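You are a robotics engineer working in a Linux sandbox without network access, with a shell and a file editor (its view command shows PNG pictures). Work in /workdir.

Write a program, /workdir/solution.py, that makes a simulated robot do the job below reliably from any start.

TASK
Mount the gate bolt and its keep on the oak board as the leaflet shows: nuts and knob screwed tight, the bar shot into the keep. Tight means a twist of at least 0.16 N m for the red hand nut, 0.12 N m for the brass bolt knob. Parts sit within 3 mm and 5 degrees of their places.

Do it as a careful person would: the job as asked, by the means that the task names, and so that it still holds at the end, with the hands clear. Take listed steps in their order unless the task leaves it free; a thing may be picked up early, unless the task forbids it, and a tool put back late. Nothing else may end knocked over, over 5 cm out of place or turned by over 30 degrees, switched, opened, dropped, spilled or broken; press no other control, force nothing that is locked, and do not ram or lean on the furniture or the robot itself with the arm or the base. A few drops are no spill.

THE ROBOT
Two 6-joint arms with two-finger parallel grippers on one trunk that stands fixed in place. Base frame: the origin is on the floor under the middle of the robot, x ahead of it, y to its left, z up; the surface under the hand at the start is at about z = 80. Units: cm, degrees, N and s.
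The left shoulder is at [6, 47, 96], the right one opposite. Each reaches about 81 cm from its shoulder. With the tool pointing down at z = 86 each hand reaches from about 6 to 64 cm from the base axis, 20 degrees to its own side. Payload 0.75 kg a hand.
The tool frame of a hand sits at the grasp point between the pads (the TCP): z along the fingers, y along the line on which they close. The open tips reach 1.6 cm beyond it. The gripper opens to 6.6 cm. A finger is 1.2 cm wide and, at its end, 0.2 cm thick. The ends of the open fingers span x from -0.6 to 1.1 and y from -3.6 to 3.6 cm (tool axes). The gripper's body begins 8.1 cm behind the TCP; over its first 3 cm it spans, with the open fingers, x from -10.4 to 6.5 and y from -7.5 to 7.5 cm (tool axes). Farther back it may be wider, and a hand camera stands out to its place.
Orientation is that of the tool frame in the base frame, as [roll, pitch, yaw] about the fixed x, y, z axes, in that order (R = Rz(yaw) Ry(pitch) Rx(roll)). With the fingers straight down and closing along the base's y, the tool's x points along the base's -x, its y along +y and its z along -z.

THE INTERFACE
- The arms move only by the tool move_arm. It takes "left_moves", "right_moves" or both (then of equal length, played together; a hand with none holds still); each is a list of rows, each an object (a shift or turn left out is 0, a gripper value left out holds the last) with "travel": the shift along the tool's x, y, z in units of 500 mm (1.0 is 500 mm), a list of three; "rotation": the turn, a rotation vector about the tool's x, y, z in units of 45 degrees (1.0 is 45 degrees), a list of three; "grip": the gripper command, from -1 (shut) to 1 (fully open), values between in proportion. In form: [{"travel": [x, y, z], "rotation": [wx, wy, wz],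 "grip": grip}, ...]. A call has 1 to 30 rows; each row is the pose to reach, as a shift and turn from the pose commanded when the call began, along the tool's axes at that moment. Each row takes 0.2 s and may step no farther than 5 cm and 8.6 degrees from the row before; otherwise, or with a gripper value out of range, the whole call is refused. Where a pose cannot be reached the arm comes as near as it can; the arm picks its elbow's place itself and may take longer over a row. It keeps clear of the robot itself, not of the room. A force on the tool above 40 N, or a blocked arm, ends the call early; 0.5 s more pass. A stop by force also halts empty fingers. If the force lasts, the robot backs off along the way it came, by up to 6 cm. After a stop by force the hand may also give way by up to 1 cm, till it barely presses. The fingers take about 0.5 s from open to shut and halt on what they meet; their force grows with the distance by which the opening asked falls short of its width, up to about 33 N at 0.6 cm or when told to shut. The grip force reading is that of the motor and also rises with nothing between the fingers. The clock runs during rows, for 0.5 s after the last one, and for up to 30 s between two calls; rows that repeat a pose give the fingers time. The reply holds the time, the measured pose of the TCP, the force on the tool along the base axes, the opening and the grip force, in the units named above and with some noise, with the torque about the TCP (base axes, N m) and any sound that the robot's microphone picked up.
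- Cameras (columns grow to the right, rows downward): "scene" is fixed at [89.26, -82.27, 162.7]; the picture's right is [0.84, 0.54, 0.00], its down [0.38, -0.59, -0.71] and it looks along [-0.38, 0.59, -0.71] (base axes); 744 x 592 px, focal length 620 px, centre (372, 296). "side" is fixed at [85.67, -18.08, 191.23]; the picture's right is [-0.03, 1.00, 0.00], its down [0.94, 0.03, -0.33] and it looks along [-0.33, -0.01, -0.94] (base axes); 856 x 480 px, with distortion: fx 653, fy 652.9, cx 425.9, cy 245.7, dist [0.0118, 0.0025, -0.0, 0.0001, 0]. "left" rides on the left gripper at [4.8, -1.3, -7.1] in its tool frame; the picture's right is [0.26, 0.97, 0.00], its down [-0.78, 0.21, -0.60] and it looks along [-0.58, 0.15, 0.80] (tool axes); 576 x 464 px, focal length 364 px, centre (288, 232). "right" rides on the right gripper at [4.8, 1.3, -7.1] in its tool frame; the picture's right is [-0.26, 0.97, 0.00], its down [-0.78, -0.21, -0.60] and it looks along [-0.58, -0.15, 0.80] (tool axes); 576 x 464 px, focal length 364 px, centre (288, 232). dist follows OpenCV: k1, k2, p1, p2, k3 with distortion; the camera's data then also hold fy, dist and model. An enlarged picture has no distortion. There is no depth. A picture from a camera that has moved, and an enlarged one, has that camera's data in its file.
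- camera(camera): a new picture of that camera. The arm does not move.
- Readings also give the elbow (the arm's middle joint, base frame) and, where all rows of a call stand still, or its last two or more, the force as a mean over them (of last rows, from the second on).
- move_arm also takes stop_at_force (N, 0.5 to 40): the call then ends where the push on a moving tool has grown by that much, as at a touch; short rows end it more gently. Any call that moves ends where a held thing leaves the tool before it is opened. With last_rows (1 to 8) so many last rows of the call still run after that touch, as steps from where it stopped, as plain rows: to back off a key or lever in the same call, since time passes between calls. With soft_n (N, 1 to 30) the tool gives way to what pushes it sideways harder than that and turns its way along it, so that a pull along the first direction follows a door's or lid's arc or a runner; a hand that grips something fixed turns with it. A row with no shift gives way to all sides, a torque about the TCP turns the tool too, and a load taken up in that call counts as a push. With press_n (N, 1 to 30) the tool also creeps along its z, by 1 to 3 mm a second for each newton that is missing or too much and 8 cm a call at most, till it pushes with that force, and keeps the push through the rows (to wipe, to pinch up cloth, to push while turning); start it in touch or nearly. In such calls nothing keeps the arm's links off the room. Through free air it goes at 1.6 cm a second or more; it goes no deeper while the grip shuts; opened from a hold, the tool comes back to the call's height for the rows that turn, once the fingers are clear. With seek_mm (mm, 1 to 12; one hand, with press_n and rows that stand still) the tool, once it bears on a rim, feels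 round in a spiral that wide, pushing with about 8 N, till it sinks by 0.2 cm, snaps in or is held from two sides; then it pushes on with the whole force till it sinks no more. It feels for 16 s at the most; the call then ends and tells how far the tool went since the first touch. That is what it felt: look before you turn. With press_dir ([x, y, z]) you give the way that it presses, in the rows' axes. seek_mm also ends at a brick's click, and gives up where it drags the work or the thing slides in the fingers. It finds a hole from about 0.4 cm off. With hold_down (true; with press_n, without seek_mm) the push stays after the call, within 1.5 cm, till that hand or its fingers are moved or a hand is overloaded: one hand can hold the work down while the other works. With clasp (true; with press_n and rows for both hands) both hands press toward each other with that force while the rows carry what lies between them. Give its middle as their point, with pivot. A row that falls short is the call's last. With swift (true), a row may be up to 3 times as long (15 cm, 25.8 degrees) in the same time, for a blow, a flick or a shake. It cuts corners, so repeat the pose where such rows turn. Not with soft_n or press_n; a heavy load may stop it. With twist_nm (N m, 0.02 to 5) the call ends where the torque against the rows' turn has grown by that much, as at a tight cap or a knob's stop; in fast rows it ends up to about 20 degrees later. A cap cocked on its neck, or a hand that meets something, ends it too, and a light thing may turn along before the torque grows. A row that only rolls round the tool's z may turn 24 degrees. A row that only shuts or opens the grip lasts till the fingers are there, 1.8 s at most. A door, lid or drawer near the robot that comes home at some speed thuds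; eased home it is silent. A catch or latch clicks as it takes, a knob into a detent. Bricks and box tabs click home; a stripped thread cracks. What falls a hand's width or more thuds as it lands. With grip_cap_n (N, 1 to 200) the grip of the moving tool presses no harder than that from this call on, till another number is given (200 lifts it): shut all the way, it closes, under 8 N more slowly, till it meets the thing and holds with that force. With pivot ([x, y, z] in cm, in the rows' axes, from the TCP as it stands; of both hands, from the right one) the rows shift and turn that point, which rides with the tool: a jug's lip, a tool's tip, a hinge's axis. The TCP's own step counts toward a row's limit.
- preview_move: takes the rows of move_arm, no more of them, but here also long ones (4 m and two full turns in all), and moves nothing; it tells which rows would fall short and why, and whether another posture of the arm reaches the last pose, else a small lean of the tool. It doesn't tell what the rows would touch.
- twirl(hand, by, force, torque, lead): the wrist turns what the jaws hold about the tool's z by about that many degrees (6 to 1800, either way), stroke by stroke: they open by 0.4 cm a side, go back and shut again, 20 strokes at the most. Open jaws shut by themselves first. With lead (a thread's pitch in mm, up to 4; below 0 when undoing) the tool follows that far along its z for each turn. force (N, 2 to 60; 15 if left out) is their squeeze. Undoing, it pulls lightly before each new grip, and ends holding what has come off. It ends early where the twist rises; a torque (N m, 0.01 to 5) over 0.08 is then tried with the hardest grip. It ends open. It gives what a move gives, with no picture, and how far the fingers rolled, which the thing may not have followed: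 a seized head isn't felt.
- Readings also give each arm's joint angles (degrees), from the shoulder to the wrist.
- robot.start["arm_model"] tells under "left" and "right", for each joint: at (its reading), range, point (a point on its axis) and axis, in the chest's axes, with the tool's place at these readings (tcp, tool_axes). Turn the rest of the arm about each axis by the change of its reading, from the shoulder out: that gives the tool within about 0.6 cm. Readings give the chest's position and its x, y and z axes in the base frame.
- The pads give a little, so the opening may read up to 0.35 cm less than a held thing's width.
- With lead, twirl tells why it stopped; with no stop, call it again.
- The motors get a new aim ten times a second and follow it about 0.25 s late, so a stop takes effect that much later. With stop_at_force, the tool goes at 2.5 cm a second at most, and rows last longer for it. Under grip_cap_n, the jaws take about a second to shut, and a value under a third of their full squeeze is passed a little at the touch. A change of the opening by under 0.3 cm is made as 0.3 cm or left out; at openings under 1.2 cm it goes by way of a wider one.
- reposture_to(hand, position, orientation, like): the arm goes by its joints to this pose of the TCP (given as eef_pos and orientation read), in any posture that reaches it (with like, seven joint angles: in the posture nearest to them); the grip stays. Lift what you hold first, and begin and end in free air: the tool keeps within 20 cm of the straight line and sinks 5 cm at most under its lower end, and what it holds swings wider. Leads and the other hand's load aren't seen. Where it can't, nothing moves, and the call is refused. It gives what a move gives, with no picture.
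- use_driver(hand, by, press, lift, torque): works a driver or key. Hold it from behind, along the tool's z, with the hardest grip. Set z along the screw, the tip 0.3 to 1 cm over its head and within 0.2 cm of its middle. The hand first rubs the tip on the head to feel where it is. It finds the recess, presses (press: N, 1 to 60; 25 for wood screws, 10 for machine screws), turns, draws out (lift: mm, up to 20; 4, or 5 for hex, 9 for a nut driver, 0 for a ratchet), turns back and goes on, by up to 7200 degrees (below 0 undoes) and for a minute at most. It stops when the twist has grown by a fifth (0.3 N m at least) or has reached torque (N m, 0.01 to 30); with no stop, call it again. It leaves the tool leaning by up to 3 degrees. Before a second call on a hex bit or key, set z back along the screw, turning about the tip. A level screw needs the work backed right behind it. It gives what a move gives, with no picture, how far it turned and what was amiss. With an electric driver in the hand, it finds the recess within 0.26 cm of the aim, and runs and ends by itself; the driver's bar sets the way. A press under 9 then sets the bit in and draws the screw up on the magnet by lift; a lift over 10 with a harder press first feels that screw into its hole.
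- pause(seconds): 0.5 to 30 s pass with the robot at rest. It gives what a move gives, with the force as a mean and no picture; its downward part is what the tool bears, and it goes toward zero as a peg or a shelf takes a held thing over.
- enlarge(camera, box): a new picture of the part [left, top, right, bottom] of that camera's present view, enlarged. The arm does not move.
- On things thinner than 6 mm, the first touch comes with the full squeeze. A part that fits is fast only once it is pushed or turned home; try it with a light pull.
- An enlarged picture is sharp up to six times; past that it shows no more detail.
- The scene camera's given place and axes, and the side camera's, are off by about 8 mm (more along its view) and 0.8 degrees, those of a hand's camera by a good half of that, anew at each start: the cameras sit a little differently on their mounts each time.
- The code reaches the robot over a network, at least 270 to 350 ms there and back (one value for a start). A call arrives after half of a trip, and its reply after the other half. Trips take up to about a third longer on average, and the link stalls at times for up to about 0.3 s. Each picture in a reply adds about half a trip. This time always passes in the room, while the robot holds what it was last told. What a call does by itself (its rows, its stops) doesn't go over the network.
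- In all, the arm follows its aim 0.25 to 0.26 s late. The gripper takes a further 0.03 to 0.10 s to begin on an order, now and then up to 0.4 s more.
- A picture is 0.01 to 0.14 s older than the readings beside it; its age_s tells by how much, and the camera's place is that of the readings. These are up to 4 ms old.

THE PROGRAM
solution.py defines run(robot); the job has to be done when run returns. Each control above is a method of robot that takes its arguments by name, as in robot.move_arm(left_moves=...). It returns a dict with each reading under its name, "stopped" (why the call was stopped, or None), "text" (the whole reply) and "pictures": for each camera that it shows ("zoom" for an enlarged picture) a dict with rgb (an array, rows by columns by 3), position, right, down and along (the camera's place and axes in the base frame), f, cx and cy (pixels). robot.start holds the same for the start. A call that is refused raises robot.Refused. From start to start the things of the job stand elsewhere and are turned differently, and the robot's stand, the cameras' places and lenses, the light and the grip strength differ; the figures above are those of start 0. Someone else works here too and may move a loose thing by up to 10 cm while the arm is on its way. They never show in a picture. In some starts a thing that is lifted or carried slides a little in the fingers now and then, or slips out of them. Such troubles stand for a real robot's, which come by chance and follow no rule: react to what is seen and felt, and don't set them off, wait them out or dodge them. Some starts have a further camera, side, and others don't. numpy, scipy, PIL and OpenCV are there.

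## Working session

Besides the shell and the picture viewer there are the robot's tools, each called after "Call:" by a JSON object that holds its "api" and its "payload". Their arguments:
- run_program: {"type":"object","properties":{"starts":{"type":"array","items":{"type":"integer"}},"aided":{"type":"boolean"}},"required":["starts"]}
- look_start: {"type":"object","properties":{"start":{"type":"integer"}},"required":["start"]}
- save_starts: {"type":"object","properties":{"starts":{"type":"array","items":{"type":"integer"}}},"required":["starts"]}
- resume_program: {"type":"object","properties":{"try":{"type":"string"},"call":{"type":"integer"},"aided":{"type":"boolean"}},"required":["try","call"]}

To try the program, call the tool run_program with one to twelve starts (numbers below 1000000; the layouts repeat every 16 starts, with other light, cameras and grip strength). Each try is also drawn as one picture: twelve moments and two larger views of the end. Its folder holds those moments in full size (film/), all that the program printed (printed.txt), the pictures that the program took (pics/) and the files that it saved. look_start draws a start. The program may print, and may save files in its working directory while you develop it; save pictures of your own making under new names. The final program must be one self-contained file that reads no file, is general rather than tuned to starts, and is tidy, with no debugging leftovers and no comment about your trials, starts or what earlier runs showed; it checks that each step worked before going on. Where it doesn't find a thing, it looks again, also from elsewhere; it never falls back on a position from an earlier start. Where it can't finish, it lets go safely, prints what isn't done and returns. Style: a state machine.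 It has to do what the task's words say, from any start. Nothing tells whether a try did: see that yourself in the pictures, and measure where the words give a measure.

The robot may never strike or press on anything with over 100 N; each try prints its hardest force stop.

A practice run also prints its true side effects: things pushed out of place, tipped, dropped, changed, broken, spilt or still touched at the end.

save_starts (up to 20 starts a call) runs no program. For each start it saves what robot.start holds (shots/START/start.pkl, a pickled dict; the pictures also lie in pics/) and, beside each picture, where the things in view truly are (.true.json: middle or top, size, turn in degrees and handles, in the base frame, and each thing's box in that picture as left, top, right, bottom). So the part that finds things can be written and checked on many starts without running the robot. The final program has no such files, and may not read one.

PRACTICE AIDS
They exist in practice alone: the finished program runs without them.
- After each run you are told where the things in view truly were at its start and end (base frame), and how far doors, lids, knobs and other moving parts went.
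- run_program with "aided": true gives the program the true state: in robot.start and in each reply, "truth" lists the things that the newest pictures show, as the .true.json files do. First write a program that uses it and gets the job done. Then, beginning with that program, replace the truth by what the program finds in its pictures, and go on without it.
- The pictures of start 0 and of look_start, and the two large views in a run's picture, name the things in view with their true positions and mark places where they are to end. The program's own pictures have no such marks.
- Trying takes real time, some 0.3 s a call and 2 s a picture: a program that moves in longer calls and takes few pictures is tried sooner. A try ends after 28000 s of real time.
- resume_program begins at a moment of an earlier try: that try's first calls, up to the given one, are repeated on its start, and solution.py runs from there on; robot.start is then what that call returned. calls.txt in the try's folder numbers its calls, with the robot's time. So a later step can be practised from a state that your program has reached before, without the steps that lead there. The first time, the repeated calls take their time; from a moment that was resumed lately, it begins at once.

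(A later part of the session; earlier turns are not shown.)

Call:
{"api": "run_program", "payload": {"starts": [16,17,18,19], "aided": true}}

```text
start 16: the program ran to its end; ended at 181 s after 108 calls; force stops 0; side effects: none; picture: runs/007_start16/film.png
truly, at the start (base frame, cm): bolt plate middle [40.2, 26.5, 82.7], turned -90.0 degrees; bolt keep middle [30.4, 26.0, 81.9], turned 18.0 degrees; square steel bar middle [50.3, 22.1, 80.6], turned -74.0 degrees; red hand nut middle [32.4, 15.9, 82.3], turned 136.0 degrees; red hand nut middle [37.8, -1.9, 81.4], turned -179.0 degrees; red hand nut middle [43.6, 11.9, 82.3], turned 64.0 degrees; brass bolt knob middle [50.4, 9.4, 81.2], turned 22.0 degrees; gate bolt parts board middle [37.2, 17.5, 80.9], turned -90.0 degrees; oak sample board middle [40.0, -15.0, 82.4], turned -90.0 degrees; twenty-two millimetre spanner middle [53.8, -3.9, 80.4], turned -88.0 degrees; blue padlock shackle middle [62.5, 22.5, 80.6], slid to 0.95 (shut 0.0, open 0.9); blue padlock middle [66.3, 24.2, 80.9], turned -65.0 degrees; twenty-four millimetre spanner middle [54.6, -31.5, 80.5], turned 91.0 degrees; blue padlock key middle [68.2, 25.1, 80.9], turned -65.0 degrees; small padlock shackle middle [69.6, -13.2, 85.2], slid to 0.8 (shut 0.0, open 0.8); small padlock middle [69.6, -13.2, 81.6], turned 145.0 degrees
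truly, at the end (base frame, cm): bolt plate middle [40.2, 26.5, 82.7], turned -90.0 degrees; bolt keep middle [30.4, 26.0, 81.9], turned 18.0 degrees; square steel bar middle [50.3, 22.1, 80.6], turned -74.0 degrees; red hand nut middle [32.4, 15.9, 82.3], turned 136.0 degrees; red hand nut middle [37.8, -1.9, 81.4], turned -179.0 degrees; red hand nut middle [43.6, 11.9, 82.3], turned 64.0 degrees; brass bolt knob middle [50.4, 9.4, 81.2], turned 22.0 degrees; gate bolt parts board middle [37.2, 17.5, 80.9], turned -90.0 degrees; oak sample board middle [40.0, -15.0, 82.4], turned -90.0 degrees; gate bolt leaflet middle [37.7, -52.7, 93.3], turned -93.0 degrees
truly, parts that move: blue padlock shackle slides from 0 (shut) to 9 (open) mm: 9.5 at the start, 9.5 to 9.5 on the way, 9.5 at the end; small padlock shackle slides from 0 (shut) to 8 (open) mm: 8 at the start, 8 to 8 on the way, 8 at the end; vice jaw slides from 0 (shut) to 80 (open) mm: -0 at the start, -0 to -0 on the way, -0 at the end; big padlock shackle slides from 0 (shut) to 11 (open) mm: 10.5 at the start, 10.5 to 10.5 on the way, 10.5 at the end
gauge right [0.13 0.62 0.39 0.22 0.28 0.1 ] [ 0.04  0.05 -0.21 -0.02  0.13  0.09] [ 0.01 -0.08  0.14  0.   -0.06  0.01]
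gauge left [ 0.08  0.9   0.61  0.27  0.36 -0.02] [-0.06 -0.27 -0.14  0.22  0.04 -0.09] [ 0.01 -0.14  0.35 -0.16 -0.38 -0.08]
[-0.02  0.03 -0.36 -0.2 ] [-0.03  0.02 -0.34 -0.2  -0.05 -0.05 -0.29 -0.2  -0.04 -0.1  -0.29  0.2 ]
[ 0.01  0.04  0.03 -0.  ] [-0.09 -0.16 -0.16  0.1 ]
[-0.03  0.01 -0.23 -0.2   0.06 -0.08 -0.25 -0.  ]

start 17: the program ran to its end; ended at 190 s after 108 calls; force stops 0; side effects: none; picture: runs/007_start17/film.png
truly, at the start (base frame, cm): bolt plate middle [36.4, 18.7, 82.7], turned -153.0 degrees; bolt keep middle [41.5, -8.7, 81.5], turned 2.0 degrees; square steel bar middle [27.0, 12.5, 82.3], turned -90.0 degrees; red hand nut middle [32.4, 4.6, 82.3], turned 17.0 degrees; red hand nut middle [20.4, -3.4, 81.4], turned 113.0 degrees; red hand nut middle [29.7, -4.8, 82.3], turned -20.0 degrees; brass bolt knob middle [27.0, -15.6, 81.2], turned -15.0 degrees; oak sample board middle [35.0, -25.0, 82.4], turned -90.0 degrees; gate bolt parts board middle [32.0, 5.5, 80.9], turned -90.0 degrees; twenty-two millimetre spanner middle [48.8, -13.9, 80.4], turned -88.0 degrees; twenty-four millimetre spanner middle [49.6, -41.5, 80.5], turned 91.0 degrees; blue padlock shackle middle [57.5, 12.5, 80.6], slid to 0.95 (shut 0.0, open 0.9); small padlock shackle middle [64.6, -23.2, 85.2], slid to 0.8 (shut 0.0, open 0.8); small padlock middle [64.6, -23.2, 81.6], turned 145.0 degrees; blue padlock middle [61.3, 14.2, 80.9], turned -65.0 degrees
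truly, at the end (base frame, cm): bolt plate middle [36.4, 18.7, 82.7], turned -153.0 degrees; bolt keep middle [41.5, -8.7, 81.5], turned 2.0 degrees; square steel bar middle [27.0, 12.5, 82.3], turned -90.0 degrees; red hand nut middle [32.4, 4.6, 82.3], turned 17.0 degrees; red hand nut middle [20.4, -3.4, 81.4], turned 113.0 degrees; red hand nut middle [29.7, -4.8, 82.3], turned -20.0 degrees; brass bolt knob middle [27.0, -15.6, 81.2], turned -15.0 degrees; oak sample board middle [35.0, -25.0, 82.4], turned -90.0 degrees; gate bolt parts board middle [32.0, 5.5, 80.9], turned -90.0 degrees; twenty-two millimetre spanner middle [48.8, -13.9, 80.4], turned -88.0 degrees; twenty-four millimetre spanner middle [49.6, -41.5, 80.5], turned 91.0 degrees; gate bolt leaflet middle [32.4, -63.2, 93.3], turned -93.0 degrees
truly, parts that move: blue padlock shackle slides from 0 (shut) to 9 (open) mm: 9.5 at the start, 9.5 to 9.5 on the way, 9.5 at the end; small padlock shackle slides from 0 (shut) to 8 (open) mm: 8 at the start, 8 to 8 on the way, 8 at the end; vice jaw slides from 0 (shut) to 80 (open) mm: -0 at the start, -0 to -0 on the way, -0 at the end; big padlock shackle slides from 0 (shut) to 11 (open) mm: 10.5 at the start, 10.5 to 10.5 on the way, 10.5 at the end
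gauge right [0.22 0.71 0.34 0.05 0.09 0.22] [-0.15 -0.13 -0.15  0.22  0.18 -0.09] [ 0.14  0.05 -0.05 -0.19  0.06  0.04]
gauge left [0.12 0.65 0.41 0.27 0.26 0.04] [ 0.03  0.1  -0.42 -0.09  0.21  0.03] [-0.06  0.    0.12  0.06  0.08 -0.26]
[ 0.   -0.01  0.1  -0.2 ] [-0.03 -0.01  0.1   0.4  -0.04 -0.02  0.11 -0.3  -0.07 -0.02  0.11 -0.4 ]
[ 0.01  0.04  0.15 -0.4 ] [0.02 0.06 0.06 0.  ]
[-0.05 -0.01 -0.01  0.4  -0.08 -0.03 -0.1   0.4 ]

start 18: the program ran to its end; ended at 199 s after 108 calls; force stops 0; side effects: none; picture: runs/007_start18/film.png
truly, at the start (base frame, cm): bolt plate middle [52.7, 29.1, 82.0], turned -177.0 degrees; bolt keep middle [41.5, 7.3, 81.9], turned -115.0 degrees; square steel bar middle [35.4, 32.2, 81.5], turned 89.0 degrees; red hand nut middle [47.9, 16.7, 82.3], turned -93.0 degrees; red hand nut middle [40.9, 39.5, 81.4], turned -144.0 degrees; red hand nut middle [30.9, 13.3, 81.4], turned -166.0 degrees; brass bolt knob middle [31.0, 4.9, 81.2], turned -115.0 degrees; gate bolt leaflet middle [44.3, -47.1, 93.3], turned -90.0 degrees; gate bolt parts board middle [43.0, 19.4, 80.9], turned -93.0 degrees; large lock nut middle [62.0, -45.5, 81.3], turned -90.0 degrees; twenty-four millimetre spanner middle [59.6, -26.5, 80.5], turned 91.0 degrees; blue padlock shackle middle [67.5, 27.5, 80.6], slid to 0.95 (shut 0.0, open 0.9); big padlock shackle middle [76.3, -33.4, 86.2], slid to 1.05 (shut 0.0, open 1.1); oak sample board middle [45.0, -10.0, 82.4], turned -90.0 degrees; blue padlock middle [71.3, 29.2, 80.9], turned -65.0 degrees; big padlock middle [76.3, -33.5, 81.9], turned -82.0 degrees
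truly, at the end (base frame, cm): bolt plate middle [52.7, 29.1, 82.0], turned -177.0 degrees; bolt keep middle [41.5, 7.3, 81.9], turned -115.0 degrees; square steel bar middle [35.4, 32.2, 81.5], turned 89.0 degrees; red hand nut middle [47.9, 16.7, 82.3], turned -93.0 degrees; red hand nut middle [40.9, 39.5, 81.4], turned -144.0 degrees; red hand nut middle [30.9, 13.3, 81.4], turned -166.0 degrees; brass bolt knob middle [31.0, 4.9, 81.2], turned -115.0 degrees; gate bolt parts board middle [43.0, 19.4, 80.9], turned -93.0 degrees; gate bolt leaflet middle [44.3, -47.1, 93.3], turned -90.0 degrees; oak sample board middle [45.0, -10.0, 82.4], turned -90.0 degrees
truly, parts that move: blue padlock shackle slides from 0 (shut) to 9 (open) mm: 9.5 at the start, 9.5 to 9.5 on the way, 9.5 at the end; big padlock shackle slides from 0 (shut) to 11 (open) mm: 10.5 at the start, 10.5 to 10.5 on the way, 10.5 at the end; vice jaw slides from 0 (shut) to 80 (open) mm: -0 at the start, -0 to -0 on the way, -0 at the end; small padlock shackle slides from 0 (shut) to 8 (open) mm: 8 at the start, 8 to 8 on the way, 8 at the end
gauge right [0.12 0.81 0.61 0.24 0.35 0.14] [-0.33 -0.57 -0.2   0.83  0.01 -0.37] [ 0.04  0.   -0.   -0.1   0.03 -0.15]
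gauge left [0.06 0.65 0.43 0.29 0.16 0.16] [-0.16 -0.45  0.08  0.38 -0.09 -0.3 ] [ 0.16 -0.11  0.11 -0.19  0.06  0.07]
[ 0.25 -0.21 -0.31 -0.1 ] [-0.11 -0.32 -0.29 -0.1  -0.03 -0.05 -0.24 -0.49 -0.08  0.05 -0.24 -0.09]
[ 0.34 -0.2  -0.05  0.1 ] [-0.08 -0.11 -0.28  0.2 ]
[-0.06  0.02 -0.3  -0.2  -0.04  0.04 -0.33  0.1 ]

start 19: the program ran to its end; ended at 160 s after 91 calls; force stops 0; side effects: none; picture: runs/007_start19/film.png
truly, at the start (base frame, cm): bolt plate middle [45.1, 22.9, 81.9], turned -162.0 degrees; bolt keep middle [46.7, -11.3, 81.6], turned 84.0 degrees; square steel bar middle [32.0, 12.5, 82.3], turned -90.0 degrees; red hand nut middle [42.0, 3.0, 82.3], turned -90.0 degrees; red hand nut middle [60.4, -14.6, 81.4], turned 97.0 degrees; red hand nut middle [27.5, 23.9, 81.4], turned -14.0 degrees; brass bolt knob middle [47.5, 7.1, 81.2], turned -119.0 degrees; gate bolt leaflet middle [40.1, -60.4, 93.3], turned -91.0 degrees; gate bolt parts board middle [37.0, 5.5, 80.9], turned -90.0 degrees; small lock nut middle [57.0, -69.0, 81.2], turned -90.0 degrees; wing nut middle [57.0, -77.5, 81.8], turned -90.0 degrees; large lock nut middle [57.0, -60.5, 81.3], turned -90.0 degrees; blue padlock shackle middle [62.5, 12.5, 80.6], slid to 0.95 (shut 0.0, open 0.9); blue padlock middle [66.3, 14.2, 80.9], turned -65.0 degrees; blue padlock key middle [68.2, 15.1, 80.9], turned -65.0 degrees; twenty-two millimetre spanner middle [53.8, -13.9, 80.4], turned -88.0 degrees
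truly, at the end (base frame, cm): bolt plate middle [48.0, 28.7, 81.0], turned -166.0 degrees; bolt keep middle [46.7, -11.3, 81.6], turned 84.0 degrees; square steel bar middle [32.0, 12.5, 82.3], turned -90.0 degrees; red hand nut middle [42.0, 3.0, 82.3], turned -90.0 degrees; red hand nut middle [60.4, -14.6, 81.4], turned 97.0 degrees; red hand nut middle [27.5, 23.9, 81.4], turned -14.0 degrees; brass bolt knob middle [47.5, 7.1, 81.2], turned -119.0 degrees; oak sample board middle [40.0, -25.0, 82.4], turned -90.0 degrees; gate bolt parts board middle [37.0, 5.5, 80.9], turned -90.0 degrees; gate bolt leaflet middle [40.1, -60.4, 93.3], turned -91.0 degrees
truly, parts that move: blue padlock shackle slides from 0 (shut) to 9 (open) mm: 9.5 at the start, 9.5 to 9.5 on the way, 9.5 at the end; small padlock shackle slides from 0 (shut) to 8 (open) mm: 8 at the start, 8 to 8 on the way, 8 at the end; vice jaw slides from 0 (shut) to 80 (open) mm: -0 at the start, -0 to -0 on the way, -0 at the end; vice screw bar turns from 0 (shut) to 200 (open) degrees: -0 at the start, -0 to -0 on the way, -0 at the end
gauge right [0.12 0.75 0.49 0.12 0.22 0.1 ] [-0.4  -0.97 -0.62  1.04  0.05 -0.38] [ 0.29 -0.01  0.02 -0.31  0.21  0.62]
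gauge left [0.06 0.62 0.38 0.17 0.28 0.06] [ 0.01 -0.14 -0.15  0.19  0.1  -0.02] [-0.1  -0.12  0.16  0.13 -0.29 -0.  ]
```

```bash
cd /workdir; ls -la --time-style=full-iso runs/007*/log.pkl runs/007*/solution.py; df -h . | tail -1
```

```text
-rw-r--r-- 1 agent agent 13607028 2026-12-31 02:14:01.190708229 +0000 runs/007_start16/log.pkl
-rw-r--r-- 1 agent agent     2537 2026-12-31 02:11:38.068018831 +0000 runs/007_start16/solution.py
-rw-r--r-- 1 agent agent 15637845 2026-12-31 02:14:10.618708680 +0000 runs/007_start17/log.pkl
-rw-r--r-- 1 agent agent     2537 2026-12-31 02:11:38.990774166 +0000 runs/007_start17/solution.py
-rw-r--r-- 1 agent agent 13406365 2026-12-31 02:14:13.874708835 +0000 runs/007_start18/log.pkl
-rw-r--r-- 1 agent agent     2537 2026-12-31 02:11:39.132343647 +0000 runs/007_start18/solution.py
-rw-r--r-- 1 agent agent 13196623 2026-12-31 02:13:48.570707626 +0000 runs/007_start19/log.pkl
-rw-r--r-- 1 agent agent     2537 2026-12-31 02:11:39.717825860 +0000 runs/007_start19/solution.py
/dev/vda        252G  1.8G   80G   3% /
```

```bash
cd /workdir; ls; ls dev runs; wc -l dev/*.py; cat dev/geo.py dev/kin.py dev/arm0.py
```

```text
dev
pics
runs
shots
solution.py
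start0
dev:
__pycache__
arm0.py
base0.py
geo.py
kin.py
mont.py
sfm.py
shape.py
shapefit.py
viz.py

runs:
002_start1
003_start2
004_start0
005_start0
005_start4
006_start0
007_start16
007_start17
007_start18
007_start19
   74 dev/arm0.py
   34 dev/base0.py
   59 dev/geo.py
   43 dev/kin.py
    9 dev/mont.py
   64 dev/sfm.py
  279 dev/shape.py
   31 dev/shapefit.py
   17 dev/viz.py
  610 total
import numpy as np, cv2
from scipy.spatial.transform import Rotation


def rot(v):
    """Rotation matrix of a rotation vector in degrees."""
    return Rotation.from_rotvec(np.radians(np.asarray(v, float))).as_matrix()


def rotvec(R):
    return np.degrees(Rotation.from_matrix(R).as_rotvec())


def unit(v):
    return v / np.linalg.norm(v, axis=-1, keepdims=True)


def pose(R=None, p=(0, 0, 0)):
    T = np.eye(4)
    if R is not None:
        T[:3, :3] = R
    T[:3, 3] = p
    return T


def inv(T):
    return pose(T[:3, :3].T, -T[:3, :3].T @ T[:3, 3])


def apply(T, P):
    return np.asarray(P, float) @ T[:3, :3].T + T[:3, 3]


class View:
    def __init__(self, picture):
        self.rgb = picture["rgb"]
        u, _, v = np.linalg.svd(np.stack([picture["right"], picture["down"], picture["along"]], 1))
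        self.T = pose(u @ v, picture["position"])
        self.f, self.c = picture["f"], np.array([picture["cx"], picture["cy"]]) - 0.5
        self.size = np.array(self.rgb.shape[1::-1])
        self.blurred = {}

    def smooth(self, sigma):
        key = round(2 * np.log2(sigma / 0.7))
        if key not in self.blurred:
            self.blurred[key] = cv2.GaussianBlur(self.rgb.astype("f4"), (0, 0), 0.7 * 2 ** (key / 2))
        return self.blurred[key]

    def project(self, P):
        Q = (np.asarray(P, float) - self.T[:3, 3]) @ self.T[:3, :3]
        return Q[..., :2] / np.maximum(Q[..., 2:], 1e-3) * self.f + self.c

    def rays(self, uv):
        xy = (np.asarray(uv, float) - self.c) / self.f
        return np.concatenate([xy, np.ones_like(xy[..., :1])], -1) @ self.T[:3, :3].T

    def on_level(self, uv, z):
        d = self.rays(uv)
        return self.T[:3, 3] + d * ((z - self.T[2, 3]) / d[..., 2:])
from geo import *


class Chain:
    """An arm's six turning joints, from the robot's own description of them."""

    def __init__(self, start, side):
        model = start["arm_model"][side]
        used = [i for i, (lo, hi) in enumerate(model["range"]) if hi > lo]
        chest = pose(np.array(start["chest axes"]).T, start["chest position"])
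        self.used = used
        self.at = np.array(model["at"])[used]
        self.low, self.high = np.array(model["range"])[used].T
        self.points = apply(chest, np.array(model["point"])[used])
        self.axes = unit(np.array(model["axis"])[used] @ chest[:3, :3].T)
        u, _, v = np.linalg.svd(np.array(model["tool_axes"]).T)
        self.tool = chest @ pose(u @ v, model["tcp"])
        self.shoulder = self.points[1]

    def forward(self, q, with_slope=False):
        turns = Rotation.from_rotvec(self.axes * np.radians(q - self.at)[:, None]).as_matrix()
        R, p, axes, points = np.eye(3), np.zeros(3), [], []
        for turn, axis, point in zip(turns, self.axes, self.points):
            axes.append(R @ axis)
            points.append(R @ point + p)
            R, p = R @ turn, p + R @ (point - turn @ point)
        T = pose(R, p) @ self.tool
        if not with_slope:
            return T
        axes, points = np.array(axes), np.array(points)
        return T, np.vstack([np.radians(np.cross(axes, T[:3, 3] - points)).T, axes.T]), points

    def solve(self, T, q):
        """The joint angles nearest to q that give the pose T, or None."""
        q = np.array(q, float)
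        for _ in range(30):
            now, J, _ = self.forward(q, True)
            miss = np.r_[T[:3, 3] - now[:3, 3], rotvec(T[:3, :3] @ now[:3, :3].T)]
            if np.abs(miss).max() < 0.002:
                return q
            step = np.linalg.solve(J.T @ J + 1e-5 * np.eye(6), J.T @ miss)
            q += step * min(1.0, 25 / np.abs(step).max())
        return None
from kin import *
import pickle,time,os
DOWN=np.diag([-1.,1,-1])
def down(p,yaw=0,pitch=0,roll=0): return pose(rot([0,0,yaw])@rot([0,pitch,0])@rot([roll,0,0])@DOWN,p)
class Arm:
    def __init__(s,robot,side):
        s.robot,s.side=robot,side;s.chain=Chain(robot.start,side);s.grip=1.
        s.half=np.array([.14,.7,.42,.12,.22,.14]);s.centre=np.array([0,-.2,0,0,0,0.])
        s.read(robot.start);s.aim=s.q.copy();s.hist=[]
    def read(s,r):
        s.r=r;n=s.side
        s.T=pose(Rotation.from_euler('xyz',r[n+'_orientation'],degrees=True).as_matrix(),r[n+'_eef_pos'])
        q=np.array(r[n+'_joint angles'])[s.chain.used];s.q=s.chain.solve(s.T,q)
        if s.q is None:s.q=q
        s.width=r[n+'_grip_width']
    def run(s,path,learn=False,**kw):
        q0=s.q.copy();prev=s.q;off=s.aim-s.q;aims=[];d=np.zeros(6)
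        for i,q in enumerate(path):
            mv=np.abs(q-prev)>.02;d=np.where(mv,np.sign(q-prev),d);prev=np.where(mv,q,prev)
            off=off+np.where(d!=0,(s.centre+d*s.half-off)*(.65 if i<len(path)-1 else 1),0);aims.append(prev+off)
        while aims:
            T0=s.chain.forward(s.aim);rows=[]
            for a in aims[:30]:
                D=inv(T0)@s.chain.forward(a);w=rotvec(D[:3,:3])
                if rows and abs(a[5]-s.aim[5])>150:break
                rows.append(dict(travel=list(D[:3,3]/50),rotation=list(w/45),grip=s.grip))
            s.read(s.robot.move_arm(**{s.side+'_moves':rows},**kw));s.aim=aims[len(rows)-1];aims=aims[len(rows):]
            if s.r['stopped']:print('STOP',s.r['stopped']);s.aim=s.q.copy();return
        s.hist.append((s.q.copy(),s.aim-s.q,d,s.q-q0,learn))
        if learn:s.centre+=.7*np.clip(path[-1]-s.q,-.5,.5)*(d!=0)
    def gauge(s):
        q=s.q.copy();o=[]
        for d in(1,-1,1):
            g=q+d*np.array([1,1,-1,1,1,1])*.8;s.run([s.q+(g-s.q)*t for t in(.2,.4,.6,.75,.9,1)]);o.append(s.aim-s.q)
        h=((o[0]+o[2])/2-o[1])/2*[1,1,-1,1,1,1];c=((o[0]+o[2])/2+o[1])/2;print('gauge',s.side,h,c,o[0]-o[2]);s.half=np.clip(h,.03,1.5)*.9;s.centre=c
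    def fine(s,T,n=3):
        out=[]
        for i in range(n):
            _,J,_=s.chain.forward(s.q,True);e=-s.err(T);W=np.array([1/.02,1/.02,1/.25,1/.7,1/.7,1/.2])
            use=np.ones(6,bool)
            for k in range(2):
                A=(J*use)*W[:,None];dq=np.linalg.solve(A.T@A+np.diag(1/np.array([.15,.15,.15,.5,.5,1])**2),A.T@(e*W));use&=np.abs(dq)>np.array([.15,.25,.25,.04,.04,.1]) if k==0 else use
            dq*=use
            s.run([s.q+dq*t for t in(.5,.8,1,1)],learn=True);out.append(s.err(T)[[0,1,2,5]])
        return np.array(out)
    def solve(s,T):
        sh=s.chain.shoulder;az=np.degrees(np.arctan2(T[1,3]-sh[1],T[0,3]-sh[0]))*s.chain.axes[0,2]
        best=None
        for r in(-120,0,120):
            q=s.chain.solve(T,[az,20,70,0,85,r])
            if q is None:continue
            q[5]=(q[5]+180)%360-180
            if (q>s.chain.low+2).all() and (q<s.chain.high-2).all():return q
    def go(s,T,speed=3.2,**kw):
        q=s.solve(T)
        if q is None:print('no ik',T[:3,3]);return False
        Ts=[s.chain.forward(s.q+(q-s.q)*t) for t in np.linspace(0,1,9)]
        need=8*max(max(np.linalg.norm(a[:3,3]-b[:3,3])/speed,np.linalg.norm(rotvec(a[:3,:3]@b[:3,:3].T))/6.5) for a,b in zip(Ts,Ts[1:]))
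        n=int(np.ceil(need))+2;v=np.minimum(1,np.minimum(np.arange(1,n+1)/2,np.arange(n,0,-1)/2.5)) ;t=np.cumsum(v)/v.sum()
        s.run([s.q+(q-s.q)*x for x in t],**kw);return True
    def err(s,T):return np.r_[s.T[:3,3]-T[:3,3],rotvec(s.T[:3,:3]@T[:3,:3].T)]
    def settle(s,T,n=3):
        for i in range(n):
            q=s.chain.solve(T,s.q);s.run([q,q],learn=True);print('   settle',s.err(T).round(2),(s.q-q).round(2))
    def jaws(s,w):
        s.grip=w/3.3-1;s.read(s.robot.move_arm(**{s.side+'_moves':[dict(grip=s.grip)]}))
LOG=[]
def shot(arm,box=None,tag='',cam=None):
    cam=cam or arm.side
    r=arm.robot.camera(camera=cam) if box is None else arm.robot.enlarge(camera=cam,box=box)
    p=r['pictures'][cam if box is None else 'zoom']
    LOG.append(dict(tag=tag,cam=cam,pic=dict(p,rgb=cv2.imencode('.png',p['rgb'])[1]),read={k:v for k,v in arm.r.items() if k not in('pictures','text','truth')}))
    return p
def dump(*a): pickle.dump((LOG,*a),open('log.pkl','wb'))
```

```bash
cd /workdir; cat dev/shape.py; cat solution.py; cat dev/viz.py dev/mont.py
```

```text
from geo import *

# A material is told from its surroundings by one mix of R, G and B that is higher inside it.
ANY, BLACK, RED, STEEL, SHADE = range(5)
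MIX = np.array([[0, 0, 0], [-1, 0, 0.6], [1, -2, 1], [-0.35, 0, 1], [-0.6, -0.3, 0]], float)


class Shape:
    """The edges of a rigid thing, with enough of its volume to tell which of them a camera sees."""

    def __init__(self, step):
        self.step, self.rows, self.limbs, self.boxes, self.rounds = step, [], [], [], []

    def edge(self, a, b, n1, n2, kind=ANY, smooth=False, weight=1.0, face=False):
        a, b = np.array(a, float), np.array(b, float)
        length = np.linalg.norm(b - a)
        count = max(1, round(length / self.step))
        weight *= min(1.0, length / self.step)
        for t in (np.arange(count) + 0.5) / count:
            self.rows.append([*(a + t * (b - a)), *((b - a) / length), *n1, *n2, kind, smooth, weight, face])

    def prism(self, outline, lo, hi, kind, axes=(0, 1, 2), weights=(1.0, 1.0), face=False):
        """An anticlockwise outline in the first two axes, drawn out along the third."""
        A = np.eye(3)[list(axes)]
        pts = np.array(outline, float) @ A[:2]
        sides = unit(np.roll(pts, -1, 0) - pts)
        normals = np.cross(sides, A[2])
        for i, a in enumerate(pts):
            b = pts[(i + 1) % len(pts)]
            if weights[0]:
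                self.edge(a + lo * A[2], b + lo * A[2], -A[2], normals[i], kind, weight=weights[0])
            self.edge(a + hi * A[2], b + hi * A[2], A[2], normals[i], kind, weight=weights[1], face=face)
            if weights[0]:
                smooth = normals[i] @ normals[i - 1] > 0.5
                self.edge(a + lo * A[2], a + hi * A[2], normals[i - 1], normals[i], kind, smooth, weights[0])

    def ring(self, centre, r, n1, n2, kind, weight=1.0, count=None, face=False, smooth=False):
        """A circle about z; the normals of the faces that meet in it are given as (outward, up)."""
        count = count or max(12, round(2 * np.pi * r / self.step))
        for t in np.arange(count) * 2 * np.pi / count:
            out, up = np.array([np.cos(t), np.sin(t), 0]), np.array([0, 0, 1.0])
            self.rows.append([*(centre + r * out), -out[1], out[0], 0, *(n1[0] * out + n1[1] * up),
                              *(n2[0] * out + n2[1] * up), kind, smooth, weight, face])

    def lathe(self, xy, profile, kind, weight=1.0, foot=1.0):
        """A turned body; the profile lists (radius, height) from the bottom up."""
        pts = np.array(profile, float)
        sides = unit(np.diff(pts, axis=0))
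        normals = np.vstack([[0, -1], sides[:, ::-1] * [1, -1], [0, 1]])
        for i, (r, z) in enumerate(pts):
            if i or foot:
                self.ring(np.array([*xy, z]), r, normals[i], normals[i + 1], kind, weight * (1 if i else foot),
                          smooth=normals[i] @ normals[i + 1] > 0.9)
        for a, b, n in zip(pts, pts[1:], normals[1:]):
            if b[1] > a[1]:
                self.limbs.append((np.array([*xy, 0.0]), a, b, n, kind, weight))
        self.rounds.append((np.array(xy, float), pts))

    def solid(self, lo, hi):
        self.boxes.append((np.array(lo, float), np.array(hi, float)))

    def inside(self, P, margin=0.03):
        hit = np.zeros(P.shape[:-1], bool)
        for lo, hi in self.boxes:
            hit |= ((P > lo + margin) & (P < hi - margin)).all(-1)
        for xy, pts in self.rounds:
            r = np.interp(P[..., 2], pts[:, 1], pts[:, 0], left=0, right=0)
            hit |= np.hypot(P[..., 0] - xy[0], P[..., 1] - xy[1]) < r - margin
        return hit

    def seen(self, eye):
        """Points of the edges seen from eye: place, tangent, outward direction, material and weight."""
        rows = [np.asarray(self.rows)]
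        self.rows = rows[0]
        for origin, a, b, n, kind, weight in self.limbs:
            d = eye - origin
            reach = (a[0] * n[0] - (d[2] - a[1]) * n[1]) / (n[0] * max(np.hypot(*d[:2]), 1e-6))
            if abs(reach) < 1:
                count = max(1, round(np.linalg.norm(b - a) / min(self.step, 0.2)))
                for t in np.arctan2(d[1], d[0]) + np.arccos(reach) * np.array([1, -1]):
                    B = np.array([[np.cos(t), np.sin(t), 0], [0, 0, 1]])
                    normal, look = n @ B, 0.01 * unit(d - a @ B)
                    rows.append([[*(origin + (a + s * (b - a)) @ B), *(unit(b - a) @ B), *(normal + look),
                                  *(normal - look), kind, 1, weight, 0] for s in (np.arange(count) + 0.5) / count])
        rows = np.vstack(rows)
        to_eye = unit(eye - rows[:, :3])
        f1, f2 = (rows[:, 6:9] * to_eye).sum(1) > 0, (rows[:, 9:12] * to_eye).sum(1) > 0
        keep = (f1 ^ f2) | (f1 & f2 & (rows[:, 13] == 0))
        rows, to_eye, crease, f1 = rows[keep], to_eye[keep], (f1 & f2)[keep], f1[keep]
        line = to_eye[:, None] * np.r_[0.1:1:0.1, 1:4.5:0.2][:, None]
        keep = ~self.inside(rows[:, None, :3] + line).any(1)
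        face = (rows[:, 15] > 0) & f1
        inner = ~face & (crease | self.inside(rows[:, None, :3] - line).any(1))
        out = np.where(face[:, None], rows[:, 9:12] - rows[:, 6:9] * (rows[:, 6:9] * rows[:, 9:12]).sum(1)[:, None],
                       rows[:, 6:9] + rows[:, 9:12])
        kind = np.where(inner, ANY, rows[:, 12]).astype(int)
        weight = rows[:, 14] * np.where(inner, 0.4, 1.0)
        return rows[keep, :3], rows[keep, 3:6], out[keep], kind[keep], weight[keep]


def rounded(a, b, r):
    turn = np.radians([0, 30, 60, 90])
    return [((a - r) * sx + r * np.cos(t + k * np.pi / 2), (b - r) * sy + r * np.sin(t + k * np.pi / 2))
            for k, (sx, sy) in enumerate([(1, 1), (-1, 1), (-1, -1), (1, -1)]) for t in turn]


SHEET, GUIDE_TOP, GUIDE_OUT, GUIDE_IN, HOLE_Y, HOLE_R = 0.3, 2.0, 0.97, 0.73, 2.0, 0.36


def fitting(half, guides, holes):
    """The bolt plate or the keep: a sheet with holes, under square guides that run along x."""
    s = Shape(0.25)
    s.prism(rounded(half, 2.9, 0.4), 0, SHEET, BLACK, weights=(0.7, 1.0))
    s.solid([-half + 0.05, -2.85, 0], [half - 0.05, 2.85, SHEET])
    o, i, top, roof = GUIDE_OUT, GUIDE_IN, GUIDE_TOP, GUIDE_TOP - GUIDE_OUT + GUIDE_IN
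    arch = [(i, SHEET), (o, SHEET), (o, top - 0.2), (o - 0.06, top - 0.06), (o - 0.2, top), (0.2 - o, top),
            (0.06 - o, top - 0.06), (-o, top - 0.2), (-o, SHEET), (-i, SHEET), (-i, roof), (i, roof)]
    for x in guides:
        s.prism(arch, x - 1, x + 1, BLACK, axes=(1, 2, 0))
        s.solid([x - 1, 0.05 - o, roof], [x + 1, o - 0.05, top])
        s.solid([x - 1, i, 0], [x + 1, o, top - 0.1])
        s.solid([x - 1, -o, 0], [x + 1, -i, top - 0.1])
    for x, y in holes:
        s.ring(np.array([x, y, SHEET]), HOLE_R, (0, 1), (-1, 0), ANY, 1.2)
    return s


OAK_TOP, STUD_TOP, PLATE_X, KEEP_X = 3.5, 1.3, -2.15, 6.7


def stud(s, xy, top=STUD_TOP, weight=2.0):
    s.lathe(xy, [(0.3, 0), (0.3, top - 0.12), (0.2, top)], STEEL, weight, foot=0.3)


def oak_board(stagger):
    s = Shape(0.4)
    for a, b in ((-10.5, 4.55), (5.05, 10.5)):
        s.solid([a, -5, -OAK_TOP], [b, 5, 0])
        for y in (-5, 5):
            s.edge((a, y, 0), (b, y, 0), (0, 0, 1), (0, y / 5, 0))
    for x, side, kind in ((-10.5, -1, ANY), (10.5, 1, ANY), (4.55, 1, ANY), (5.05, -1, ANY)):
        s.edge((x, -5, 0), (x, 5, 0), (0, 0, 1), (side, 0, 0), kind)
    for xy in ((PLATE_X - stagger, 2), (PLATE_X + stagger, -2), (KEEP_X, -2)):
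        stud(s, xy)
    stud(s, (KEEP_X, 2), 1.0)
    return s


def hand_nut():
    s = Shape(0.15)
    s.lathe((0, 0), [(0.6, 0), (0.6, 1.8), (1.17, 1.8), (1.17, 2.8)], RED, foot=0.7)
    s.ring(np.array([0, 0, 2.8]), 0.32, (0, 1), (-1, 0), ANY)
    return s


def knob():
    s = Shape(0.15)
    s.lathe((0, 0), [(0.2, 0), (0.3, 0.12), (0.3, 0.7), (0.55, 0.7), (0.55, 3.0), (1.25, 3.4), (1.25, 4.3),
                     (1.05, 4.58), (0.6, 4.75), (0.05, 4.8)], ANY)
    return s


def steel_bar():
    s = Shape(0.3)
    h = 0.65
    for k in range(4):
        R = rot([90 * k, 0, 0])
        up, side = R @ [0, 0, 1.0], R @ [0, 1.0, 0]
        s.edge(R @ [-8.2, h, h], R @ [8.2, h, h], up, side, ANY)
        for e in (-1, 1):
            slope = unit(up * 0.3 + [0.15 * e, 0, 0])
            s.edge(R @ [8.5 * e, -0.5, 0.5], R @ [8.5 * e, 0.5, 0.5], slope, (e, 0, 0), ANY, weight=3)
    s.solid([-8.4, -h, -h], [8.4, h, h])
    return s


def candidates(view, uv, normal, kind, span):
    """Looks across each edge point for steps in colour: the best three, as offsets and strengths."""
    step = max(0.5, span / 12)
    s = np.arange(-span - 2 * step, span + 2.01 * step, step)
    along = normal[:, ::-1] * [1, -1]
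    image = view.smooth(max(0.7, 0.7 * step))
    grid = (uv[:, None] + s[:, None] * normal[:, None]).astype("f4")
    side = (along[:, None] * max(1.2, step)).astype("f4")
    strip = sum(cv2.remap(image, grid + k * side, None, cv2.INTER_LINEAR, borderMode=cv2.BORDER_REPLICATE)
                for k in (-1, 0, 1)) / 3
    change = strip[:, 2:] - strip[:, :-2]
    level = np.sqrt(strip[:, 1:-1].mean(2) + 25)
    plain = np.linalg.norm(change, axis=2) * 0.5
    strength = np.where(kind[:, None] == ANY, plain, -np.einsum("nsc,nc->ns", change, MIX[kind])) / level
    a, b, c = strength[:, :-2], strength[:, 1:-1], strength[:, 2:]
    peak = np.where((b > a) & (b >= c) & (b > 0), b, 0)
    offset = s[2:-2] + step * 0.5 * (a - c) / np.minimum(a - 2 * b + c, -1e-6)
    best = np.argsort(-peak, axis=1)[:, :3]
    peak, offset = np.take_along_axis(peak, best, 1), np.take_along_axis(offset, best, 1)
    return np.where(peak > 0, offset, 0), peak ** 2 / (peak ** 2 + 0.25) * (peak / (peak[:, :1] + 1e-6)) ** 0.5


def edge_points(shape, T, view, covered=None):
    P, D, out, kind, weight = shape.seen(apply(inv(T), view.T[:3, 3]))
    W = apply(T, P)
    uv = view.project(W)
    tangent = view.project(W + 0.01 * D @ T[:3, :3].T) - uv
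    normal = unit(tangent[:, ::-1] * [1, -1] + 1e-9)
    normal *= np.where((normal * (view.project(W + 0.01 * out @ T[:3, :3].T) - uv)).sum(1) < 0, -1, 1)[:, None]
    depth = (W - view.T[:3, 3]) @ view.T[:3, 2]
    weight = weight * np.clip(np.linalg.norm(tangent, axis=1) * depth / view.f / 0.007, 0, 1)
    ok = (depth > 2) & (uv > 2).all(1) & (uv < view.size - 3).all(1)
    if covered is not None:
        ij = np.clip(np.round(uv).astype(int), 0, view.size - 1)
        ok &= ~covered[ij[:, 1], ij[:, 0]]
    return P[ok], uv[ok], normal[ok], kind[ok], weight[ok], depth[ok]


def nudged(T, x):
    return T @ pose(rot(x[3:]), x[:3])


def fit(shape, T, views, sigma, spans=(0.6, 0.3, 0.12), covers=None, prior=None):
    """Moves the pose T until the shape's edges lie on the pictures' edges.

    sigma (cm and degrees, along the shape's axes) is how far it may stray from the prior pose.
    Returns the pose, the share of edges that were found, and the pose's uncertainty.
    """
    prior = T if prior is None else prior
    covers = covers or [None] * len(views)
    stiff = np.diag(1 / np.asarray(sigma, float) ** 2)
    share, spread = 0.0, np.asarray(sigma, float)
    for span in spans:
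        parts = []
        for view, covered in zip(views, covers):
            P, uv, normal, kind, weight, depth = edge_points(shape, T, view, covered)
            if len(P) < 6:
                continue
            scale = view.f / np.median(depth)
            pixels = max(2.5, span * scale)
            offset, strength = candidates(view, uv, normal, kind, pixels)
            J = np.stack([((view.project(apply(nudged(T, 1e-3 * e), P)) - uv) * normal).sum(1) * 1e3
                          for e in np.eye(6)], 1)
            noise = np.full(len(P), np.hypot(0.4, 0.012 * scale))
            parts.append((J, offset, strength, weight, np.full(len(P), pixels), noise))
        if not parts:
            return T, 0.0, spread
        J, offset, strength, weight, pixels, noise = (np.concatenate(a) for a in zip(*parts))
        away = inv(T) @ prior
        x0, x = np.r_[away[:3, 3], rotvec(away[:3, :3])], np.zeros(6)
        for width in (0.7, 0.5, 0.4, 0.3, 0.22, 0.16, 0.16):
            tolerance = np.maximum(width * pixels, 1.3 * noise)
            miss = offset - (J @ x)[:, None]
            like = strength * np.exp(-0.5 * (miss / tolerance[:, None]) ** 2)
            total = like.sum(1) + 1e-9
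            w = weight * total / (total + 0.15) / np.maximum(tolerance, noise) ** 2
            H = J.T @ (J * w[:, None]) + stiff
            x = x + np.linalg.solve(H, J.T @ (w * (like * miss).sum(1) / total) + stiff @ (x0 - x))
        T = nudged(T, x)
        near = strength * np.exp(-0.5 * ((offset - (J @ x)[:, None]) / (2.5 * noise[:, None])) ** 2)
        share, spread = near.max(1) @ weight / weight.sum(), np.sqrt(np.diag(np.linalg.inv(H)))
    return T, share, spread


FINGER = dict(front=0.6, back=-0.6, front_slope=0.3, back_slope=0.05, thick=0.1, thick_slope=0.4, hollow=0.0)


def finger_corners(side, width, length, f=FINGER):
    """The four corners of a finger's section at that distance from its tip."""
    x0, x1 = f["back"] - f["back_slope"] * length, f["front"] + f["front_slope"] * length
    y0, y1 = width / 2 + f["hollow"] * length, width / 2 + f["thick"] + f["thick_slope"] * length
    return np.array([[x, side * y, 1.6 - length] for x, y in ((x0, y0), (x1, y0), (x1, y1), (x0, y1))])


def fingers(width, f=FINGER):
    s = Shape(0.12)
    for side in (-1, 1):
        tip, root = finger_corners(side, width, 0, f), finger_corners(side, width, 4.0, f)
        normals = unit(np.cross(np.roll(tip, -1, 0) - tip, tip - root)) * side
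        for i in range(4):
            s.edge(tip[i], root[i], normals[i - 1], normals[i], BLACK, weight=0.4)
            s.edge(tip[i], tip[(i + 1) % 4], (0, 0, 1), normals[i], BLACK, weight=2.0)
    return s
import sys;sys.path.insert(0,'/workdir/dev')
from arm0 import *
np.set_printoptions(precision=2,suppress=True,linewidth=200)
def run(robot):
    A=Arm(robot,'right');L=Arm(robot,'left');tr={}
    def note(r):
        for t in r['truth']: tr[t['name'],tuple(t['centre'])]=t
    note(robot.start)
    for a,sg in((A,-1),(L,1)):
        a.go(down([a.T[0,3],a.T[1,3],max(a.T[2,3],110)]));a.go(down([15,sg*30,113]))
    for a,sg in((A,-1),(L,1)):
        for p,yaw in(([16,26,113],0),([17,6,112],0),([33,8,106],0),([33,24,109],0),([28,14,104],-sg*60),([28,14,104],sg*50)):
            a.go(down([p[0],p[1]*sg,p[2]],yaw));shot(a,None,'survey')
            if p[1]==8:
                for w in(4,2):a.jaws(w);shot(a,None,'jaws')
                a.jaws(6.6)
        a.gauge()
        a.go(down([15,sg*30,113]))
    T=list(tr.values());side={}
    for t in T:
        n=t['name']
        if n not in('bolt plate','bolt keep','square steel bar','brass bolt knob','oak sample board','red hand nut'):continue
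        c=np.array(t['centre']);a=min((A,L),key=lambda a:np.linalg.norm(a.chain.shoulder-c))
        if n=='red hand nut' and side.get(n):continue
        side[n]=1
        rad=c-a.chain.shoulder;az=np.degrees(np.arctan2(rad[1],rad[0]));dist=np.hypot(*rad[:2])
        yaw=t['yaw']+(90 if n=='brass bolt knob' else 0)
        if n=='red hand nut':yaw=az
        yaw=az+(yaw-az+90)%180-90
        b=L if a is A else A
        ok=False
        for h in(11,4.5) if n!='oak sample board' else (11,5):
            for lean in(0,12,24,36):
                G=down(c,yaw);G=pose(rot(np.array([rad[1],-rad[0],0])/dist*lean)@G[:3,:3],c)@pose(None,(0,0,-h))
                if a.solve(G) is not None:
                    if not ok:
                        U=G.copy();U[2,3]=100;U[:2,3]-=rad[:2]/dist*8
                        a.go(U)
                    a.go(G,2);ok=True
                    shot(a,None,n+f'|{h}');shot(a,[140,30,430,264] if h>6 else [120,40,450,306],n+f'|{h}z');break
        if n=='oak sample board':
            G=down(c+[0,-1,5],yaw)
            if a.solve(G) is not None:
                a.go(G,1);print(a.err(G)[[0,1,2,5]],a.fine(G).ravel())
                G[2,3]-=.6;q=a.chain.solve(G,a.q);a.run([a.q+(q-a.q)*t for t in(.25,.5,.75,1,1)],learn=True);print(a.err(G)[[0,1,2,5]],a.fine(G,1).ravel())
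                G[:2,3]+=.12;print(a.fine(G,2).ravel())
        if ok:
            U=a.T.copy();U[2,3]=100;U[:2,3]-=rad[:2]/dist*8;a.go(U)
            a.go(down([20,np.sign(a.chain.shoulder[1])*24,108]))
    dump(A.hist,L.hist,T)
import numpy as np,cv2
def overlay(view,items,edge_points,crop=True,size=560,gamma=.7,covered=None):
    pts=[edge_points(s,T,view,covered) for s,T in items]
    uv=np.vstack([p[1] for p in pts]);kind=np.concatenate([p[3] for p in pts])
    if crop and len(uv):
        c=(uv.min(0)+uv.max(0))/2;h=(uv.max(0)-uv.min(0)).max()/2*1.12+6
    else: c=view.size/2;h=view.size.max()/2
    k=size/2/h
    M=np.array([[k,0,size/2-k*c[0]],[0,k,size/2-k*c[1]]])
    im=cv2.warpAffine((255*(view.rgb/255.)**gamma).astype('u1'),M,(size,size),flags=cv2.INTER_CUBIC)
    if covered is not None:
        m=cv2.warpAffine(covered.astype('u1'),M,(size,size));im[cv2.morphologyEx(m,cv2.MORPH_GRADIENT,np.ones((2,2)))>0]=(255,0,255)
    for p,kd in zip(uv,kind):
        q=M@[*p,1];cv2.circle(im,(int(q[0]*16),int(q[1]*16)),20,(0,255,0) if kd else (0,80,255),-1,cv2.LINE_AA,4)
    return im
def label(im,t):
    cv2.putText(im,t,(3,16),0,.5,(0,0,0),3);cv2.putText(im,t,(3,16),0,.5,(255,255,255),1);return im
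import sys
from PIL import Image
def mont(files,out,cols=3,scale=1.0):
    ims=[Image.open(f).convert('RGB') if isinstance(f,str) else Image.fromarray(f) for f in files]
    w=int(max(i.width for i in ims)*scale);h=int(max(i.height for i in ims)*scale)
    M=Image.new('RGB',(w*min(cols,len(ims)),h*((len(ims)+cols-1)//cols)))
    for k,i in enumerate(ims): M.paste(i.resize((int(i.width*scale),int(i.height*scale)),Image.LANCZOS),((k%cols)*w,(k//cols)*h))
    M.save(out)
if __name__=='__main__': mont(sys.argv[4:],sys.argv[1],int(sys.argv[2]),float(sys.argv[3]))
```

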